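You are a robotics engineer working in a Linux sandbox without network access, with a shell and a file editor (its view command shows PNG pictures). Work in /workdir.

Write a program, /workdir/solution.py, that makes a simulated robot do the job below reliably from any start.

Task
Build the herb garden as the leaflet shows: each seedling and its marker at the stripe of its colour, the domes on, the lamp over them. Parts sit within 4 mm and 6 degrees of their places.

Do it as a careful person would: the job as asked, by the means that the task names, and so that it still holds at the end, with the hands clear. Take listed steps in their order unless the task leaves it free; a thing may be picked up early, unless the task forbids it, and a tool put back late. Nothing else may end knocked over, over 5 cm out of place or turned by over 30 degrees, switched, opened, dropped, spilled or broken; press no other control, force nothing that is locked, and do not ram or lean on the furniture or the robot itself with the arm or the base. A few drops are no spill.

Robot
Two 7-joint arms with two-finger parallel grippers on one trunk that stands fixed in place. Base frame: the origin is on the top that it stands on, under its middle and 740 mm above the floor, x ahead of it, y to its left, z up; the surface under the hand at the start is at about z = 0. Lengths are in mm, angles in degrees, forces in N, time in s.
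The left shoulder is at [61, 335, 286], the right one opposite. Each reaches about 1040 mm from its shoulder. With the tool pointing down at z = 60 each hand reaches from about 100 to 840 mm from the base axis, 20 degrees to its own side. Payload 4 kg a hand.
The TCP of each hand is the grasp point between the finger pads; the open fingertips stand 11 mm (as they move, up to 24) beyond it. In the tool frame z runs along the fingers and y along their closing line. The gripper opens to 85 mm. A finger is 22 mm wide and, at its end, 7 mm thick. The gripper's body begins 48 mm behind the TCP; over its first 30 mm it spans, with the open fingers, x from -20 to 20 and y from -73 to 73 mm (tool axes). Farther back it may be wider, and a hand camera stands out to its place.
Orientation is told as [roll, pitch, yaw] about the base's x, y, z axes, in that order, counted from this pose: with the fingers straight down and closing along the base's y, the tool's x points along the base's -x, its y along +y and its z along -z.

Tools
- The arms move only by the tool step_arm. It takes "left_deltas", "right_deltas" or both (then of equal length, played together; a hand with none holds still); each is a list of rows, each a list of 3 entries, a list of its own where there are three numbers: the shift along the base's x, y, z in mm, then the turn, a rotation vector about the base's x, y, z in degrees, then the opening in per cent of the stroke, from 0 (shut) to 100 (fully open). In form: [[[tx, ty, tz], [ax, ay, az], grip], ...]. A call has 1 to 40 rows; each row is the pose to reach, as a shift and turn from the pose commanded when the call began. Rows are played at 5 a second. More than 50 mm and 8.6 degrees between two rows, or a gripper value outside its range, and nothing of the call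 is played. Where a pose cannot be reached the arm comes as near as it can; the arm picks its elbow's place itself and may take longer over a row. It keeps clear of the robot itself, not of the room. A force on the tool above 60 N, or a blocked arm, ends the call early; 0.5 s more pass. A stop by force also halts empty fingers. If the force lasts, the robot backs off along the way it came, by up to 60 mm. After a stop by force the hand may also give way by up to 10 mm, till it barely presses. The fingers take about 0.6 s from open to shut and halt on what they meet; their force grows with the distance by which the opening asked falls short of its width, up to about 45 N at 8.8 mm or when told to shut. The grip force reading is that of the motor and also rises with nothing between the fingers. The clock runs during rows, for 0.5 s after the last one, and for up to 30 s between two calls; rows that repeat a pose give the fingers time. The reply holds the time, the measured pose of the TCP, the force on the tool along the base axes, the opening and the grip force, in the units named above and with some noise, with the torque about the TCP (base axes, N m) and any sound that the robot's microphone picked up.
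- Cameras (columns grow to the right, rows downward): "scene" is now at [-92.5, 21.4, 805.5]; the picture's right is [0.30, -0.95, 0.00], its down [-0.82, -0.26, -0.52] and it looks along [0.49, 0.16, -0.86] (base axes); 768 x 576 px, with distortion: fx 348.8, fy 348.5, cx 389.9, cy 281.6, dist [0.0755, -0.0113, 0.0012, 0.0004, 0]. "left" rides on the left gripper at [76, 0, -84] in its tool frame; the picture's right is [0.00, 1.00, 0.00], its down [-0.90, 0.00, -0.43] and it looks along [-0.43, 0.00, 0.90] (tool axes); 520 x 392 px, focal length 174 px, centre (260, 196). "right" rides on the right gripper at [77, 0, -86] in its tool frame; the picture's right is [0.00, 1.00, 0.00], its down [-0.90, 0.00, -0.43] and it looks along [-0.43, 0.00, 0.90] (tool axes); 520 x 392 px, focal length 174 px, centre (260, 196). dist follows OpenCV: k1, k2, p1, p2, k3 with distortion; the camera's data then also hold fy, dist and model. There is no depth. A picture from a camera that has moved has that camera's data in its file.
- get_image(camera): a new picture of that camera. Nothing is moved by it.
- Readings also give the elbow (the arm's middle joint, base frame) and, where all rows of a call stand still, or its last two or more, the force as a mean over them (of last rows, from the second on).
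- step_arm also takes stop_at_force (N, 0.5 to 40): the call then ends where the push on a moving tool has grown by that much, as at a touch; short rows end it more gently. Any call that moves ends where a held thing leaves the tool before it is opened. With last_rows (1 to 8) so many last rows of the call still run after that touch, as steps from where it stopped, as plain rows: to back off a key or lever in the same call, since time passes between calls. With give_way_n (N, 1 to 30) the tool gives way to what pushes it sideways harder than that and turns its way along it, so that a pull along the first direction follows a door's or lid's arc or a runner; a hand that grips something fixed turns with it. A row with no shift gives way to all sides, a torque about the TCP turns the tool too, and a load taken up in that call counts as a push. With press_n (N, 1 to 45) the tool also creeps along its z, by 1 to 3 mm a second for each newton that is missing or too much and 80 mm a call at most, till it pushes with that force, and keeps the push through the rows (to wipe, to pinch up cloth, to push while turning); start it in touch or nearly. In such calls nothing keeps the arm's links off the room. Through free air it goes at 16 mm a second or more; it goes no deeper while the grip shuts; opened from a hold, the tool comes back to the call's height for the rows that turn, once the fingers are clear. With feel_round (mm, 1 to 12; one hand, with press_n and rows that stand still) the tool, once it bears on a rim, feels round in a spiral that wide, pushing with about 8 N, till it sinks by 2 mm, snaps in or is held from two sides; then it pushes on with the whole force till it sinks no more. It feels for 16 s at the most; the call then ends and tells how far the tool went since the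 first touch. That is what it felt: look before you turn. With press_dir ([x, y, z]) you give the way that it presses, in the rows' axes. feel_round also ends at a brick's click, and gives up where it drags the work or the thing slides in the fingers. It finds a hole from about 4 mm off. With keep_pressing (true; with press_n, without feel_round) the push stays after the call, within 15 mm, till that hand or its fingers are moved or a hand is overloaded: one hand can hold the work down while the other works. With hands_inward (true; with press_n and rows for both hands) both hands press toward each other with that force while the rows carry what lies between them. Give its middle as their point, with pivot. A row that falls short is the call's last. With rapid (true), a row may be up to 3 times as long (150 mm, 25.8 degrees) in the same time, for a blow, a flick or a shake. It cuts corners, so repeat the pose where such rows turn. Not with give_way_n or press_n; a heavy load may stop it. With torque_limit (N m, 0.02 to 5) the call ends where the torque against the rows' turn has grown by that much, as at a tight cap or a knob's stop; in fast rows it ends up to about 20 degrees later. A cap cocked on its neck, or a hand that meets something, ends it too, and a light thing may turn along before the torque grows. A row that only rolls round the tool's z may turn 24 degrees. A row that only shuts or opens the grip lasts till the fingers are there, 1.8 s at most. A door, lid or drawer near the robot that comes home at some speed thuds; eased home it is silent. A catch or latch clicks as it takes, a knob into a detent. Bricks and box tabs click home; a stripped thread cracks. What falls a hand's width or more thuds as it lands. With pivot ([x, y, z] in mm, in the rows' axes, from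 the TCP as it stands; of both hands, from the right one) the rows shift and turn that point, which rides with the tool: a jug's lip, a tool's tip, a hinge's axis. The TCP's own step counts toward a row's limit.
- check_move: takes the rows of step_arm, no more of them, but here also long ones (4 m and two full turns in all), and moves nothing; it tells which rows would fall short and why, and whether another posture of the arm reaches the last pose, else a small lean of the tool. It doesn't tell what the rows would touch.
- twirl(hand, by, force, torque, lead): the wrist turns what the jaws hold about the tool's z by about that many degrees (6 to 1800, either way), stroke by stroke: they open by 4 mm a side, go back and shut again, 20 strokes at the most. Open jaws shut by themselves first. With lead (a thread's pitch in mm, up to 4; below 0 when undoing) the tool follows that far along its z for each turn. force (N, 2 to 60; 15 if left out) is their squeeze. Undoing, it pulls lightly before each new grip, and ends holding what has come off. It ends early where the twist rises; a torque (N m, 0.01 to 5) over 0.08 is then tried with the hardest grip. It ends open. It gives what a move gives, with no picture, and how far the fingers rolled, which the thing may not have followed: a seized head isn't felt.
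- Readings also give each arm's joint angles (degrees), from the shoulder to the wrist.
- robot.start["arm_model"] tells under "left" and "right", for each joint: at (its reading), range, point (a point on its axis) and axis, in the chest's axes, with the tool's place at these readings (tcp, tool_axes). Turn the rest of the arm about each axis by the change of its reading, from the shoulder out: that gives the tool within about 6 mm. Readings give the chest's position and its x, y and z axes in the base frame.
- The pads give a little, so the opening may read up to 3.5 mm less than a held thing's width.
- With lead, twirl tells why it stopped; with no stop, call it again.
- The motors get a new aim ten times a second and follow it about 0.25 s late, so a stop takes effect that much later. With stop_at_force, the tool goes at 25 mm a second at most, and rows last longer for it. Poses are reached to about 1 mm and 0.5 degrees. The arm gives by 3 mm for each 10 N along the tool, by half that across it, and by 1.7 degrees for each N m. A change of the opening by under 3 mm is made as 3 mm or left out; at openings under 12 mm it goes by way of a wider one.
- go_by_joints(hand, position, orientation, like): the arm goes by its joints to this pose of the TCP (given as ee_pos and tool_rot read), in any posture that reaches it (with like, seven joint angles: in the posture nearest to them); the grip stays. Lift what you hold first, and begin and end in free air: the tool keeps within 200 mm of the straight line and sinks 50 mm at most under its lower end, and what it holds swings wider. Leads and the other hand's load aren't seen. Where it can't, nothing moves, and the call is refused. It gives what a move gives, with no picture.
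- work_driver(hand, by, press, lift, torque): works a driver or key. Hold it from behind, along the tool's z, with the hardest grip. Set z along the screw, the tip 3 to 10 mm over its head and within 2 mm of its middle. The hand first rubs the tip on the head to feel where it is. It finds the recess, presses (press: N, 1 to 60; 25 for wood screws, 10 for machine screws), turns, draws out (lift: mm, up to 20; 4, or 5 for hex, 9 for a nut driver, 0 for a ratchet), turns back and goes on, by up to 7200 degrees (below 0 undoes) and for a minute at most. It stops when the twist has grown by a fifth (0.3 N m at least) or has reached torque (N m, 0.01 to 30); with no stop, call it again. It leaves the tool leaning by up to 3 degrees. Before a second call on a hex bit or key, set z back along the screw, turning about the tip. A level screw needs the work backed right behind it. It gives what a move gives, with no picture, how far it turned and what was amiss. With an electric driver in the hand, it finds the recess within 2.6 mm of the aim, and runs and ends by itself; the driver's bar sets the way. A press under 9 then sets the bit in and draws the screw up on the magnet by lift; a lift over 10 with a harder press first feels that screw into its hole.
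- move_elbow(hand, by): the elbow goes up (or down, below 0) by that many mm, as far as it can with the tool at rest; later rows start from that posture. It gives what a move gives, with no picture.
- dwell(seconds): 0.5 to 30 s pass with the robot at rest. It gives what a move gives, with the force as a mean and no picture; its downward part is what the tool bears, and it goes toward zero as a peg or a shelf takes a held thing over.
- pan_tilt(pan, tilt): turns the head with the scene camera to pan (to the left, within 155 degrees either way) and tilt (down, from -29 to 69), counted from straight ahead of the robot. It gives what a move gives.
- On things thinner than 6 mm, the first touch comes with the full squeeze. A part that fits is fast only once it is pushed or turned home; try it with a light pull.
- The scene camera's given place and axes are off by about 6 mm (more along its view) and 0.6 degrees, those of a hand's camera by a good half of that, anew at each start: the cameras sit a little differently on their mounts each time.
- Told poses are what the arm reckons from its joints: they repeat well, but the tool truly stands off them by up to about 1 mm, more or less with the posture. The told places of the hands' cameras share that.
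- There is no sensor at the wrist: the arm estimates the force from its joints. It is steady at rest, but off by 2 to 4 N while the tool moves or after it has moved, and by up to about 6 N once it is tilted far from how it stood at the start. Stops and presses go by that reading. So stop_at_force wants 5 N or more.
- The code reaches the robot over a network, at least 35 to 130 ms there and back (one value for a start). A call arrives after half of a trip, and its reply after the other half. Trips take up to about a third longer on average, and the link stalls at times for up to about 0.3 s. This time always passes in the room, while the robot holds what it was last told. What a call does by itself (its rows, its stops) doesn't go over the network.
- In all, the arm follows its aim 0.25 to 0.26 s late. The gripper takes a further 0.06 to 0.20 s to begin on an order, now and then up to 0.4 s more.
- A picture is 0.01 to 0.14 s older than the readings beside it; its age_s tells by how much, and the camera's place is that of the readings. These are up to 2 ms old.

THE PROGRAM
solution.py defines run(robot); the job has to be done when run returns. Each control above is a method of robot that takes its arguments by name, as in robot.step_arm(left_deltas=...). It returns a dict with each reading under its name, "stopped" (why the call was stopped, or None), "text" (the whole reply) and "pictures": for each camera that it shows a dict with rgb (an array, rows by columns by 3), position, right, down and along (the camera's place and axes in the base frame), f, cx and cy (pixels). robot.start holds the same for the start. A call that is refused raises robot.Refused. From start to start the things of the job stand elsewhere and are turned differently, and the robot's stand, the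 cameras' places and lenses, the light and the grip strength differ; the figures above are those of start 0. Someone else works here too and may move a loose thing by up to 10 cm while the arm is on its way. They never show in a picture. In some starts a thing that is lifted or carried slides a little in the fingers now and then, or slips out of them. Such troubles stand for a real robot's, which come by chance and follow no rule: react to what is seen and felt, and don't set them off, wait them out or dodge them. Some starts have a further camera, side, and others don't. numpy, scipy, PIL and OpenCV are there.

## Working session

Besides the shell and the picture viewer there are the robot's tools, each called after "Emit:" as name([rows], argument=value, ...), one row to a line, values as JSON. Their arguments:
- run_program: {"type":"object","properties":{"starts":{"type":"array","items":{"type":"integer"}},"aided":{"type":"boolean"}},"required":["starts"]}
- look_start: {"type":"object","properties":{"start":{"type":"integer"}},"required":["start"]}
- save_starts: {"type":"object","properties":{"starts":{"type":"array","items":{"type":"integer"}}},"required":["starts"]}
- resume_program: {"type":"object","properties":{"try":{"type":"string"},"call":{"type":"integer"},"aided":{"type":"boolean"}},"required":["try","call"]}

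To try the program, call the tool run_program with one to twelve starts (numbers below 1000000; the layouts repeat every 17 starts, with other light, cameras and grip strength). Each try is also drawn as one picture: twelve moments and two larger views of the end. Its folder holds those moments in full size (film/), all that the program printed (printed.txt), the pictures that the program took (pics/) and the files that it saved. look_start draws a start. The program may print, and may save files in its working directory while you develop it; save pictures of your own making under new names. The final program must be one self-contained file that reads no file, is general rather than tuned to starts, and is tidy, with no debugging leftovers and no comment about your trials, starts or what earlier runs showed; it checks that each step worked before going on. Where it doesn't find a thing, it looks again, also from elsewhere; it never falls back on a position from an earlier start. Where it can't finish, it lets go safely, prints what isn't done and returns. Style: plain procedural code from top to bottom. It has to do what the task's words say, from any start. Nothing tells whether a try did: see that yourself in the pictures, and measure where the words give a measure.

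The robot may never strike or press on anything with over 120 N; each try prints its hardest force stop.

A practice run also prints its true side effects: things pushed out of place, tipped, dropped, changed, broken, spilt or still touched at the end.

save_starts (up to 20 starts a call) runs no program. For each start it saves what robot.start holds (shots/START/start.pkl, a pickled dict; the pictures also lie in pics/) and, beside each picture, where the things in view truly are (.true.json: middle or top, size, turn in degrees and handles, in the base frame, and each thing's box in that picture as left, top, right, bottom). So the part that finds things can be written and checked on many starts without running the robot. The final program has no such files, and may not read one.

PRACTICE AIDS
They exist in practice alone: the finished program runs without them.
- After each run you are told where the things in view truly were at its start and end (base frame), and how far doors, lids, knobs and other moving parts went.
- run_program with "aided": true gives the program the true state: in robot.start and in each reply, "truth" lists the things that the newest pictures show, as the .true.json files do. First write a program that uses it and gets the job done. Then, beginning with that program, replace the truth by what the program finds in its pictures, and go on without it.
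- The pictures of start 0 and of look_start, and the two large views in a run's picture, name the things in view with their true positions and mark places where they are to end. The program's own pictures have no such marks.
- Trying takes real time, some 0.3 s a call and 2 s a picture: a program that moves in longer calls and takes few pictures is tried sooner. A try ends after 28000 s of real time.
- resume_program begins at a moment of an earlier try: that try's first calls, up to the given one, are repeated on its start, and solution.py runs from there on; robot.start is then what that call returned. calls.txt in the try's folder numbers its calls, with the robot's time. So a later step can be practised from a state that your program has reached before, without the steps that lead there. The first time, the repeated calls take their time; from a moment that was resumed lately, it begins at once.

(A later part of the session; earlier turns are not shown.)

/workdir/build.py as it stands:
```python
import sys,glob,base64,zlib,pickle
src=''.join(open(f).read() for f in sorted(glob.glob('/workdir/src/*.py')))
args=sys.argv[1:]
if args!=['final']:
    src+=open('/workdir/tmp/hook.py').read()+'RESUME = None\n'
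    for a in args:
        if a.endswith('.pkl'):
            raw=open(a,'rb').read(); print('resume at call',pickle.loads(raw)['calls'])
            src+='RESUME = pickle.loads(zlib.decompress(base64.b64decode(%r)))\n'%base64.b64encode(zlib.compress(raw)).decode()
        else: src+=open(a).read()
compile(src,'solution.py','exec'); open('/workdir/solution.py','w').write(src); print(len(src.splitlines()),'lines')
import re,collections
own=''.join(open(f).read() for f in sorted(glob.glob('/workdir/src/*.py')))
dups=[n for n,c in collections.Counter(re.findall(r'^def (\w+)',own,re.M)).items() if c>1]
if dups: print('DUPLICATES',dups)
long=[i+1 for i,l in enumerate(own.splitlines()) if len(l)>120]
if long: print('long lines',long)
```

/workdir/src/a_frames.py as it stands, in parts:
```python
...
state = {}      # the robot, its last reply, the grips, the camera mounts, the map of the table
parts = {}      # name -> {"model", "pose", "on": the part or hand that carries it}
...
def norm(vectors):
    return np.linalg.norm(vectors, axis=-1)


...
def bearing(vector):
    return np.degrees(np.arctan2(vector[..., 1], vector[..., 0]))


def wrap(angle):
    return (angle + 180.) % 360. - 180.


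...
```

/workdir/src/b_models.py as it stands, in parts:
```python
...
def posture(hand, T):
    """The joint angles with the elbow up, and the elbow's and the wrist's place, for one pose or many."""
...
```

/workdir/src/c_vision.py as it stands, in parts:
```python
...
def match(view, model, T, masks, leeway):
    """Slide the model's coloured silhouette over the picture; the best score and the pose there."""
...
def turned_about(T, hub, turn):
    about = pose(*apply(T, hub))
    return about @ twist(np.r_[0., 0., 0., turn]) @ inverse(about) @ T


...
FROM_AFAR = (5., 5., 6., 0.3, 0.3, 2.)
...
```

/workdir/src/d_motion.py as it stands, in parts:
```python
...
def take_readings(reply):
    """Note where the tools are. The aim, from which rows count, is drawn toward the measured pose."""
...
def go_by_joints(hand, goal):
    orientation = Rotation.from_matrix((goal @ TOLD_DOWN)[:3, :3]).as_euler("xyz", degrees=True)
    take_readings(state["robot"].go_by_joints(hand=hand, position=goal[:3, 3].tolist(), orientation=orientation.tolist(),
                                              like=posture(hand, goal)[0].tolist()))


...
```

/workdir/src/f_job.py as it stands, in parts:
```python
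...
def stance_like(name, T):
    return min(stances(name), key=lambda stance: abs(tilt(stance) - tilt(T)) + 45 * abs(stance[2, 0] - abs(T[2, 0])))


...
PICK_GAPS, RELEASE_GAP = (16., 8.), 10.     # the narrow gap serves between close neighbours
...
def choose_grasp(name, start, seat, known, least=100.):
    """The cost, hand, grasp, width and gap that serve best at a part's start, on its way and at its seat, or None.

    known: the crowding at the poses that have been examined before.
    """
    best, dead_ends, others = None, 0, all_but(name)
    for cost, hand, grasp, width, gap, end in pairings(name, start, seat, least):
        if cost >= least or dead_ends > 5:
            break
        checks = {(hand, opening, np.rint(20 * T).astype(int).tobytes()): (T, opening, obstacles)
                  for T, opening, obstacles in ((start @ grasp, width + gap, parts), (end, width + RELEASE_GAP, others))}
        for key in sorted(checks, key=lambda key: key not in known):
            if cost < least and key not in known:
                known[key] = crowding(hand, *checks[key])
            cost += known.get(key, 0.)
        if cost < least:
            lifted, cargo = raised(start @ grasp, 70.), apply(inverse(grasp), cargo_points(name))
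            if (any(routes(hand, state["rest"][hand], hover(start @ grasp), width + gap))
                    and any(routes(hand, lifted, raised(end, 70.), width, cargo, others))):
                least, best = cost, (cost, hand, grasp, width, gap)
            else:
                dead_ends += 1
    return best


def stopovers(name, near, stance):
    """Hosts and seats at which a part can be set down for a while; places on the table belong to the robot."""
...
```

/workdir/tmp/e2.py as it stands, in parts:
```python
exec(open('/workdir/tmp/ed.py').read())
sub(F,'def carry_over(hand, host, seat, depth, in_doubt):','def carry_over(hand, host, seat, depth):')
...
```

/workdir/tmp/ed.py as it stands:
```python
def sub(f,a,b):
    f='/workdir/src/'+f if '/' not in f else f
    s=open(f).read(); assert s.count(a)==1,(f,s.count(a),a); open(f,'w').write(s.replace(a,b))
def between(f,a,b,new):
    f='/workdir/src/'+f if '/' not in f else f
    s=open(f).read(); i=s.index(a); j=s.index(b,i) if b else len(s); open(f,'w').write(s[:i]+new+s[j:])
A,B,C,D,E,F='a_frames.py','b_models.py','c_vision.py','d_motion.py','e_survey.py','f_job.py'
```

Emit:
resume_program(try="027_start138", call=960, aided=true)

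```text
start 138: the program ran to its end; ended at 1787 s after 30 calls; force stops 0; side effects: none; picture: runs/029_start138/film.png
truly, at the start (base frame, mm): herb garden tank middle [190.0, 157.0, 31.0], turned 169.0 degrees; water level float middle [313.0, 22.0, 37.0], turned -166.0 degrees; planting deck middle [144.0, 460.0, 11.0], turned 6.0 degrees; wick pot middle [202.0, -428.0, 26.0], turned -103.0 degrees; basil seedling middle [353.0, -194.0, 40.0], turned -103.0 degrees; basil marker middle [494.0, 345.0, 33.0], turned -118.0 degrees; seedling dome middle [365.0, -100.0, 30.0], turned -72.0 degrees; wick pot middle [216.0, -86.0, 26.0], turned 147.0 degrees; thyme seedling middle [194.0, -211.0, 40.0], turned -118.0 degrees; thyme marker middle [543.0, 436.0, 33.0], turned -118.0 degrees; seedling dome middle [551.0, -216.0, 30.0], turned -108.0 degrees; wick pot middle [516.0, -415.0, 26.0], turned 127.0 degrees; chives seedling middle [119.0, -2.0, 40.0], turned 159.0 degrees; chives marker middle [518.0, 390.0, 33.0], turned -118.0 degrees; seedling dome middle [425.0, -313.0, 30.0], turned 169.0 degrees; lamp post middle [567.0, 480.0, 101.0], turned -118.0 degrees
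truly, at the end (base frame, mm): herb garden tank middle [190.0, 158.0, 31.0], turned 169.0 degrees; planting deck middle [193.0, 171.0, 63.0], turned 169.0 degrees; wick pot middle [112.0, 175.0, 46.0], turned -121.0 degrees; basil seedling middle [269.0, 144.0, 64.0], turned -60.0 degrees; seedling dome middle [269.0, 143.0, 91.0], turned -59.0 degrees; wick pot middle [269.0, 144.0, 46.0], turned 49.0 degrees; thyme seedling middle [189.0, 161.0, 64.0], turned 167.0 degrees; seedling dome middle [190.0, 159.0, 91.0], turned -101.0 degrees; wick pot middle [190.0, 160.0, 46.0], turned -163.0 degrees; chives seedling middle [111.0, 174.0, 64.0], turned -88.0 degrees; chives marker middle [123.0, 227.0, 61.0], turned -11.0 degrees; seedling dome middle [112.0, 175.0, 91.0], turned -109.0 degrees; lamp post middle [179.0, 99.0, 115.0], turned -101.0 degrees; grow lamp head middle [185.0, 133.0, 200.0], turned 169.0 degrees
The herb garden is built.
== end t 1787 wall 89
```

```bash
cd /workdir; ls runs | tail -2; grep -v "step [lr].*\] $" runs/029_start138/log.txt | cut -c1-150 | head -120
```

```text
028_start138
029_start138
== lamp call 960 t 1736 wall 0
    grasp lamp c8 left [-28, 429, 28, -151, 0, 0] at [0, 62, 28] w25+16 0.5s
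  #966 picture left
    rec lamp sp0.8 m0.98 s0.98 n76 d[0.5, -1.4, 0.1, 0.0, -0.0, 0.2]
    rec lamp sp0.8 m0.97 s0.97 n76 d[0.1, -0.1, 0.0, 0.0, -0.0, -0.0]
    rec rack sp0.8 m0.91 s0.91 n105 d[-0.3, 0.4, 0.5, 0.1, -0.0, 0.1]
  #969 picture left
    rec lamp sp0.8 m0.85 s0.85 n84 d[-0.1, -0.2, -0.1, 0.0, -0.0, -0.2]
    rec lamp sp3.0 m0.84 s0.84 n84 d[-0.1, -0.3, 0.1, 0.0, -0.0, -0.3]
  #975 picture left
    held lamp [0.97, 0.97, 0.97] d[-0.6, -0.4, -0.3, -0.0, 0.4, 0.1]
    rec deck sp0.8 m0.97 s0.97 n93 d[-0.6, 1.5, 0.5, -0.0, 0.0, 0.1]
    rec post sp0.8 m0.98 s0.98 n28 d[0.3, 0.3, -0.0, -0.6, 0.1, -0.0]
  #978 picture left
    held lamp [0.97, 0.97, 0.97] d[-0.6, -0.4, -0.3, -0.0, 0.4, 0.0]
    rec deck sp0.8 m1.00 s1.00 n72 d[-0.0, -0.2, 0.5, 0.0, -0.0, -0.1]
    rec post sp0.8 m0.99 s0.99 n27 d[0.2, 0.1, -0.0, -0.1, -0.0, 0.0]
    aside from [179. 100. 245.]
  #980 picture left
    held lamp [0.98, 0.98, 0.99] d[-0.6, -0.4, -0.3, -0.0, 0.4, 0.0]
    rec deck sp0.8 m0.94 s0.94 n213 d[0.1, -0.0, 0.3, -0.0, 0.0, -0.1]
    rec post sp0.8 m0.98 s0.98 n40 d[-0.1, -0.9, -0.1, 0.9, -0.1, 0.5]
    aside seen True
    post moved [-0.2 -1.  -0.4  0.8 -0.1  0.7] top [178.4  97.3 210.1]
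  #983 step l t1777 n13 [178.6, 96.0, 218.1] [0.1, -0.3, 79.5] F[0.5, 0.7, 0.8] w24.8 f37.9 q[40, 2, -23, 123, 1, 56, 37] stopped in row 12 (left hand
   depth 0 [ 0.9 -0.7 -0.  -0.4  0.1 -0.2] True
  #986 picture left
    rec deck sp0.8 m0.95 s0.95 n129 d[0.2, 0.3, 0.3, -0.0, -0.0, -0.0]
    rec post sp0.8 m0.91 s0.91 n15 d[0.1, 0.2, -0.0, -0.3, 0.2, -0.0]
    rec lamp sp2.0 m0.86 s0.86 n86 d[0.7, 1.7, -1.3, -2.9, 0.3, -0.9]
== inspect call 986
  #988 picture left
    rec deck sp0.8 m1.00 s1.00 n96 d[-0.1, 0.4, 0.2, -0.0, -0.0, 0.2]
    rec dome 1 sp2.0 m0.90 s0.90 n41 d[0.1, 0.4, -0.3, 0.8, 0.3, 0.0]
    rec deck sp0.8 m0.99 s0.99 n82 d[0.0, -0.2, 0.2, -0.0, -0.0, -0.1]
    rec dome 2 sp2.0 m0.71 s0.71 n25 d[-0.4, 0.3, -0.7, -0.1, -0.1, 0.0]
    rec deck sp0.8 m0.98 s0.98 n83 d[-0.0, -0.0, 0.2, -0.0, -0.0, -0.0]
    rec dome 3 sp2.0 m0.91 s0.91 n40 d[1.0, -1.0, 0.2, -1.2, -0.4, -0.0]
    rec deck sp0.8 m0.98 s0.98 n83 d[0.0, 0.0, 0.2, -0.0, -0.0, -0.0]
    rec post sp0.8 m0.00 s0.98 n4 d[-0.1, 0.1, -0.0, -0.1, -0.1, -0.0]
    rec lamp sp2.0 m0.88 s0.88 n101 d[0.5, 1.8, -1.5, -2.3, 0.0, -0.9]
The herb garden is built.
== end t 1787 wall 89
```

```bash
cd /workdir; awk 'length>120{print FILENAME": "FNR": "$0}' src/*.py; cat src/a_frames.py; sed -n 280,537p src/c_vision.py
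```

```text
src/b_models.py: 216:     return np.array([bearing(arm), norm(arm[..., :2]), T[..., 2, 3], wrap(bearing(T[..., 0]) - bearing(arm)), pitch, roll])
src/c_vision.py: 359:         best = [max((match(view, model, turned_about(T, hub, [0., 0., turn]), masks, 12.) for turn in {0., -spin, spin}),
src/c_vision.py: 531:     for spread, tolerance in ((FROM_AFAR, 2.), ((2., 2., 2., 0.2, 0.2, 0.6), 1.), ((0.7, 0.7, 0.7, 0.1, 0.1, 0.2), 0.7)):
src/d_motion.py: 203:     take_readings(state["robot"].go_by_joints(hand=hand, position=goal[:3, 3].tolist(), orientation=orientation.tolist(),
src/f_job.py: 394:                   for T, opening, obstacles in ((start @ grasp, width + gap, parts), (end, width + RELEASE_GAP, others))}
src/f_job.py: 789:     for host, seat in stopovers(name, state["tool"][hand][:3, 3], stance_like(name, parts[name].get("stance", np.eye(4)))):
"""Build the herb garden in the order of its leaflet.

The hands' cameras survey the table and calibrate themselves on what they see.
Each part is then looked at, picked up, measured in the fingers, set into its
place under a force guard and checked in a further picture.
Lengths are in mm, angles in degrees, forces in N; poses are 4 x 4 matrices.
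"""
import functools
import itertools
import time

import cv2
import numpy as np
from scipy import ndimage
from scipy.spatial import ConvexHull
from scipy.spatial.transform import Rotation

HANDS = ("left", "right")
state = {}      # the robot, its last reply, the grips, the camera mounts, the map of the table
parts = {}      # name -> {"model", "pose", "on": the part or hand that carries it}


# ---------------------------------------------------------------- poses

def pose(x=0., y=0., z=0., yaw=0., pitch=0., roll=0.):
    T = np.eye(4)
    T[:3, :3] = Rotation.from_euler("xyz", [roll, pitch, yaw], degrees=True).as_matrix()
    T[:3, 3] = x, y, z
    return T


def twist(step):
    """The pose of a shift and a rotation vector."""
    T = np.eye(4)
    T[:3, :3] = Rotation.from_rotvec(step[3:], degrees=True).as_matrix()
    T[:3, 3] = step[:3]
    return T


def difference(A, B):
    """The shift and the rotation vector that lead from pose A to pose B, in base axes."""
    turn = Rotation.from_matrix(B[:3, :3] @ A[:3, :3].T).as_rotvec(degrees=True)
    return np.r_[B[:3, 3] - A[:3, 3], turn]


def displaced(T, step):
    """A pose after a shift and a turn about its own origin, both in base axes."""
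    moved = twist(np.r_[step, 0., 0., 0.][:6])
    moved[:3, :3] = moved[:3, :3] @ T[:3, :3]
    moved[:3, 3] += T[:3, 3]
    return moved


def raised(T, height):
    return T + height * np.outer([0., 0., 1., 0.], [0., 0., 0., 1.])


def inverse(T):
    return np.linalg.inv(T)


def apply(T, points):
    return np.asarray(points, float) @ T[:3, :3].T + T[:3, 3]


def norm(vectors):
    return np.linalg.norm(vectors, axis=-1)


def unit(vectors):
    return vectors / np.maximum(norm(vectors), 1e-9)[..., None]


def bearing(vector):
    return np.degrees(np.arctan2(vector[..., 1], vector[..., 0]))


def wrap(angle):
    return (angle + 180.) % 360. - 180.


def tilt(T):
    return np.degrees(np.arccos(np.clip(T[..., 2, 2], -1., 1.)))


# ---------------------------------------------------------------- searching a picture

def corners_of(model):
    return np.vstack([piece["corners"] for piece in solids(model)])


def hub_of(model):
    return corners_of(model).mean(0)


def match(view, model, T, masks, leeway):
    """Slide the model's coloured silhouette over the picture; the best score and the pose there."""
    corners = apply(T, corners_of(model))
    pixels, middle = project(view, corners), apply(T, model[0]["middle"])
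    size = np.ptp(pixels, axis=0).max()
    level = int(np.clip(np.log2(size / 36), 0, 2))
    scale = 2 ** level
    corner = np.floor(pixels.min(0) / scale).astype(int) - 4
    width, height = np.ceil(pixels.max(0) / scale).astype(int) + 5 - corner
    if size > 600 or (middle - camera(view)[:3, 3]) @ camera(view)[:3, 2] < 25:
        return 0., T
    canvas = paint(view, model, T, np.zeros((height, width), np.uint8), corner, scale)
    colours = np.array([None] + [piece["colour"] for piece in model])[canvas]
    solid = (canvas > 0).astype(np.uint8)
    around = (cv2.dilate(solid, disc(3)) > cv2.dilate(solid, disc(1))) | (colours == "other")
    present = [colour for colour in masks if (colours == colour).sum() > 3]
    if model[0]["colour"] not in present:
        return 0., T
    pad = int(leeway * view["f"] / norm(middle - camera(view)[:3, 3]) / scale) + 2 if leeway else 0
    scores = 0.
    for colour in present:
        inside = colours == colour
        kernel = (inside / inside.sum() - around / around.sum()).astype(np.float32) / len(present)
        shift = np.array([[1., 0., pad - corner[0]], [0., 1., pad - corner[1]]])
        patch = cv2.warpAffine(masks[colour][level], shift, (width + 2 * pad, height + 2 * pad))
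        scores = scores + cv2.matchTemplate(patch, kernel, cv2.TM_CCORR)
    _, score, _, place = cv2.minMaxLoc(scores)
    ray = rays_of(view, project(view, middle[None]) + (np.array(place) - pad) * scale)
    return score, displaced(T, on_level(view, ray, middle[2])[0] - middle)


def pyramids(view, model, ignore=False):
    """The masks of the model's colours at three scales."""
    masks = {}
    for colour in {piece["colour"] for piece in model} & set(view["masks"]):
        mask = (view["masks"][colour] & view["clear"] & np.logical_not(ignore)).astype(np.float32)
        masks[colour] = [cv2.resize(mask, None, fx=k, fy=k, interpolation=cv2.INTER_AREA) for k in (1, 0.5, 0.25)]
    return masks


def search(view, model, stance, turns, ignore, most, around=None):
    """Poses at which the picture may show the model, best first.

    stance: how the model rests; turns: in how many directions it is tried;
    ignore: pixels that other parts explain; around: a point and a radius that limit the search.
    """
    masks = pyramids(view, model, ignore)
    hub, cell = model[0]["middle"] if len(model) < 5 else hub_of(model), 40. + 30 * (turns > 1)
    spots = np.argwhere(cv2.erode(masks[model[0]["colour"]][0], np.ones((2, 2)))[::2, ::2] > 0)[:, ::-1] * 2.
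    rays = rays_of(view, spots)
    ground = on_level(view, rays[rays[:, 2] < -0.45], apply(stance, hub)[2])[:, :2]
    ground = ground[off_table(ground) < 0]
    if around:
        ground = ground[norm(ground - around[0][:2]) < around[1]]
    cells, index, counts = np.unique(np.floor(ground / cell), axis=0, return_inverse=True, return_counts=True)
    found = []
    for i in np.flatnonzero(counts >= 3):
        seed = ground[index.ravel() == i].mean(0)
        for turn in np.arange(turns) * 360. / turns:
            T = pose(yaw=turn) @ stance
            T[:2, 3] += seed - apply(T, hub)[:2]
            found.append(match(view, model, T, masks, cell * 0.7))
    best = []
    for score, T in sorted(found, key=rating, reverse=True):
        if score < 0.2 or len(best) == most:
            break
        if not any(alike(model, T, other, turns) for _, other in best):
            best.append((score, T))
    for spin in (180. / turns, 90. / turns, 45. / turns) if turns > 1 else (0.,):
        best = [max((match(view, model, turned_about(T, hub, [0., 0., turn]), masks, 12.) for turn in {0., -spin, spin}),
                    key=rating) for _, T in best]
    return sorted((item for item in best if item[0] > 0.3), key=rating, reverse=True)


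def triangulate(views, model, masks, T):
    """Lift and turn a model that suits the first of two views until its silhouette suits both."""
    def rated(T):
        score, T = match(views[0], model, T, masks[0], 6.)
        return score + match(views[1], model, T, masks[1], 0.)[0], T

    hub = hub_of(model)
    sight = camera(views[0])[:3, 3] - apply(T, hub)
    best = max((rated(displaced(T, rise * sight / sight[2])) for rise in range(0, 90, 5)), key=rating)
    for size in (24., 24., 12., 12., 12., 6., 6., 6.):
        moves = [displaced(best[1], sign * size / 4 * unit(sight)) for sign in (-1, 1)]
        moves += [turned_about(best[1], hub, size * axis) for axis in np.vstack([np.eye(3), -np.eye(3)])]
        best = max([best] + [rated(move) for move in moves], key=rating)
    return best[1]


def rating(item):
    return item[0]


def turned_about(T, hub, turn):
    about = pose(*apply(T, hub))
    return about @ twist(np.r_[0., 0., 0., turn]) @ inverse(about) @ T


def alike(model, A, B, turns):
    hub = hub_of(model)
    return norm(apply(A, hub) - apply(B, hub)) < 25 and (turns == 1 or norm(difference(A, B)[3:]) < 40)


# ---------------------------------------------------------------- the map of free space

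CELL = 15.
GRID_CORNER, GRID_SHAPE = np.array([-240., -1080., 0.]), (82, 145, 21)
GRID = GRID_CORNER + CELL * np.indices(GRID_SHAPE).reshape(3, -1).T


def carve(view):
    """Mark as free all space through which the view sees the table or a known part."""
    C = camera(view)
    known = cv2.dilate(silhouettes(view, parts).astype(np.uint8), disc(2)) > 0
    known &= cv2.dilate(silhouettes(view, carried()).astype(np.uint8), disc(4)) == 0
    for key, mask in (("bare", view["masks"]["table"]), ("free", view["masks"]["table"] | known)):
        mask = cv2.morphologyEx((mask & view["clear"]).astype(np.uint8), cv2.MORPH_CLOSE, disc(1))
        left = np.flatnonzero(~state[key] & ((GRID[:, 2] == 0) | (key == "free")))
        left = left[((GRID[left] - C[:3, 3]) @ C[:3, 2] > 20) & (unit(GRID[left] - C[:3, 3])[:, 2] < -0.4)]
        state[key][left] = lookup(cv2.morphologyEx(mask, cv2.MORPH_OPEN, disc(3)) > 0, project(view, GRID[left]))
    bare = ndimage.binary_opening(state["bare"].reshape(GRID_SHAPE)[:, :, 0], iterations=2)
    labels, count = ndimage.label(ndimage.binary_dilation(bare, iterations=3))
    if count:
        table = bare & (labels == 1 + np.argmax(np.bincount(labels.ravel())[1:]))
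        state["table"] = table_sides(GRID_CORNER[:2] + CELL * np.argwhere(table))
    state["clutter"] = None


def table_sides(seen):
    """The sides of the rectangle that these points fill; stray patches at its far sides are cut off."""
    sides = ConvexHull(cv2.boxPoints(cv2.minAreaRect(seen.astype(np.float32)))).equations
    for side in sides:
        strips = np.bincount(np.round(-(seen @ side[:2] + side[2]) / CELL).astype(int))
        side[2] += CELL * np.argmax(strips > 0.25 * strips.max()) * (side[0] > -0.5)
    return sides


def off_table(points, walls=False):
    """How far points lie outside the table as far as it was seen; with walls, the robot's side is open."""
    sides = state["table"][state["table"][:, 0] > -0.5] if walls else state["table"]
    return (points[:, :2] @ sides[:, :2].T + sides[:, 2]).max(1)


def clutter_distance(points):
    """How far points are from things on the table that are no part of the kit."""
    if state["clutter"] is None:
        filled = (~state["free"] & (off_table(GRID) < -CELL)).reshape(GRID_SHAPE)
        filled[:, :, 0] = ndimage.binary_opening(filled[:, :, 0], np.ones((2, 2)))
        for z in range(1, GRID_SHAPE[2]):
            filled[:, :, z] &= ndimage.binary_dilation(filled[:, :, z - 1]) if z % 2 else filled[:, :, z - 1]
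        state["clutter"] = (ndimage.distance_transform_edt(~filled) - 0.5) * CELL
    index = (points - GRID_CORNER) / CELL
    above = np.maximum(index[:, 2] - GRID_SHAPE[2] + 1, 0) * CELL
    return ndimage.map_coordinates(state["clutter"], index.T, order=1, mode="nearest") + above


# ---------------------------------------------------------------- taking stock

ROUND = ["pot", "dome", "float"] + [herb + " seedling" for herb in HERBS]
WANTED = {"tank": 1, "deck": 1, "full rack": 1, "lamp": 1, "pot": 3, "dome": 3, "float": 1}
WANTED.update({herb + " seedling": 1 for herb in HERBS})
FROM_AFAR = (5., 5., 6., 0.3, 0.3, 2.)


def share_in_sight(view, model, T, others):
    """How much of a model's outline the view shows."""
    whole = outline(model, apply(inverse(T), camera(view)[:3, 3]))[0]
    return in_sight(view, apply(T, whole), others).mean()


def evidence(views, model, T):
    """How strongly the views, taken together, speak for a model at this pose, and where they see it."""
    total, sightings = 0., []
    for view in views:
        if share_in_sight(view, model, T, parts) > 0.6:
            found = fit([view], model, T, FROM_AFAR, parts)
            merit = (found["support"] + match(view, model, found["pose"], pyramids(view, model), 3.)[0]) / 2
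            total += max(merit - 0.47, -0.15)
            if merit > 0.53:
                sightings.append((view, found))
    return total, sightings


def names_of(kind):
    return [kind] if WANTED[kind] == 1 else [f"{kind} {i + 1}" for i in range(WANTED[kind])]


def take_stock(views):
    """Search the views for the parts not yet known; every sighting is kept for the calibration."""
    for kind, wanted in WANTED.items():
        model, turns = MODELS[kind], 1 if kind in ROUND else 20
        names = [name for name in names_of(kind) if name not in parts]
        leads, weighed = [], []
        for view in views if names else []:
            if kind not in view.setdefault("leads", {}):
                view["leads"][kind] = search(view, model, np.eye(4), turns, silhouettes(view, parts), 2 + wanted)
            leads += view["leads"][kind]
        for _, T in sorted(leads, key=rating, reverse=True):
            taken = [other for _, other, _ in weighed] + [p["pose"] for p in parts.values() if p["model"] is model]
            if len(weighed) < 3 + wanted and not any(alike(model, T, other, turns) for other in taken):
                total, sightings = evidence(views, model, T)
                weighed.append((total, T, sightings))
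        for name, (total, T, sightings) in zip(names, sorted(weighed, key=rating, reverse=True)):
            if total > 0.12 and sightings:
                parts[name] = dict(model=model, pose=T, on=None, sightings=sightings)


def adjust(views, tolerance):
    """Solve for the cameras' mounts and the parts' places from all sightings at once.

    A sighting that misses by much more than the tolerance, in pixels, counts for little.
    """
    names = [name for name in parts if parts[name].get("sightings")]
    slots = {key: 6 * i + np.arange(6) for i, key in enumerate(list(HANDS) + names + [id(view) for view in views])}
    spread = np.r_[[4., 4., 7., 0.35, 0.35, 0.35] * 2, [50., 50., 0.05, 0.01, 0.01, 20.] * len(names),
                   [0.4, 0.4, 0.4, 0.06, 0.06, 0.06] * len(views)]
    for _ in range(4):
        H, g = np.diag(spread ** -2.), np.zeros(len(spread))
        for hand in HANDS:
            g[slots[hand]] = -difference(np.eye(4), state["mount"][hand]) / spread[slots[hand]] ** 2
        for name in names:
            T = parts[name]["pose"]
            for view, found in parts[name]["sightings"]:
                edges = dict(found, world=apply(T, found["points"]))
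                misses = ((found["pixels"] - project(view, edges["world"])) * found["normals"]).sum(1)
                weights = found["weights"] / (1 + np.average(misses ** 2, weights=found["weights"]) / tolerance ** 2)
                by_camera = -jacobian(edges, camera(view))
                J = np.c_[jacobian(edges, T), by_camera, by_camera]
                index = np.r_[slots[name], slots[view["hand"]], slots[id(view)]]
                H[np.ix_(index, index)] += (J.T * weights) @ J
                g[index] += (J.T * weights) @ misses
        change = np.linalg.solve(H, g)
        for hand in HANDS:
            state["mount"][hand] = state["mount"][hand] @ twist(change[slots[hand]])
        for name in names:
            parts[name]["pose"] = parts[name]["pose"] @ twist(change[slots[name]])


def calibrate(views):
    """Find every part's edges in every view and adjust, more narrowly each time."""
    for spread, tolerance in ((FROM_AFAR, 2.), ((2., 2., 2., 0.2, 0.2, 0.6), 1.), ((0.7, 0.7, 0.7, 0.1, 0.1, 0.2), 0.7)):
        for name, part in parts.items():
            if "sightings" in part:
                fits = [(view, fit([view], part["model"], part["pose"], spread, all_but(name))) for view in views]
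                part["sightings"] = [(view, found) for view, found in fits
                                     if found["support"] > 0.4 and found["count"] > 25]
        adjust(views, tolerance)
```

```bash
cd /workdir; cat > tmp/e3.py <<'EOF'
exec(open('/workdir/tmp/ed.py').read())
sub(B,'''    return np.array([bearing(arm), norm(arm[..., :2]), T[..., 2, 3], wrap(bearing(T[..., 0]) - bearing(arm)), pitch, roll])
''','''    heading = wrap(bearing(T[..., 0]) - bearing(arm))
    return np.array([bearing(arm), norm(arm[..., :2]), T[..., 2, 3], heading, pitch, roll])
''')
sub(C,'''        best = [max((match(view, model, turned_about(T, hub, [0., 0., turn]), masks, 12.) for turn in {0., -spin, spin}),
                    key=rating) for _, T in best]
''','''        variants = [[turned_about(T, hub, [0., 0., turn]) for turn in {0., -spin, spin}] for _, T in best]
        best = [max((match(view, model, T, masks, 12.) for T in poses), key=rating) for poses in variants]
''')
sub(C,'''    for spread, tolerance in ((FROM_AFAR, 2.), ((2., 2., 2., 0.2, 0.2, 0.6), 1.), ((0.7, 0.7, 0.7, 0.1, 0.1, 0.2), 0.7)):
''','''    spreads = (FROM_AFAR, (2., 2., 2., 0.2, 0.2, 0.6), (0.7, 0.7, 0.7, 0.1, 0.1, 0.2))
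    for spread, tolerance in zip(spreads, (2., 1., 0.7)):
''')
sub(D,'''    take_readings(state["robot"].go_by_joints(hand=hand, position=goal[:3, 3].tolist(), orientation=orientation.tolist(),
                                              like=posture(hand, goal)[0].tolist()))
''','''    take_readings(state["robot"].go_by_joints(hand=hand, position=goal[:3, 3].tolist(),
                                              orientation=orientation.tolist(), like=posture(hand, goal)[0].tolist()))
''')
sub(F,'''        checks = {(hand, opening, np.rint(20 * T).astype(int).tobytes()): (T, opening, obstacles)
                  for T, opening, obstacles in ((start @ grasp, width + gap, parts), (end, width + RELEASE_GAP, others))}
''','''        stops = ((start @ grasp, width + gap, parts), (end, width + RELEASE_GAP, others))
        checks = {(hand, opening, np.rint(20 * T).astype(int).tobytes()): (T, opening, obstacles)
                  for T, opening, obstacles in stops}
''')
sub(F,'''    for host, seat in stopovers(name, state["tool"][hand][:3, 3], stance_like(name, parts[name].get("stance", np.eye(4)))):
''','''    stance = stance_like(name, parts[name].get("stance", np.eye(4)))
    for host, seat in stopovers(name, state["tool"][hand][:3, 3], stance):
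''')
EOF
python3 tmp/e3.py; python3 build.py; rm -rf src_bak6; cp -r src src_bak6
```

```text
2234 lines
```

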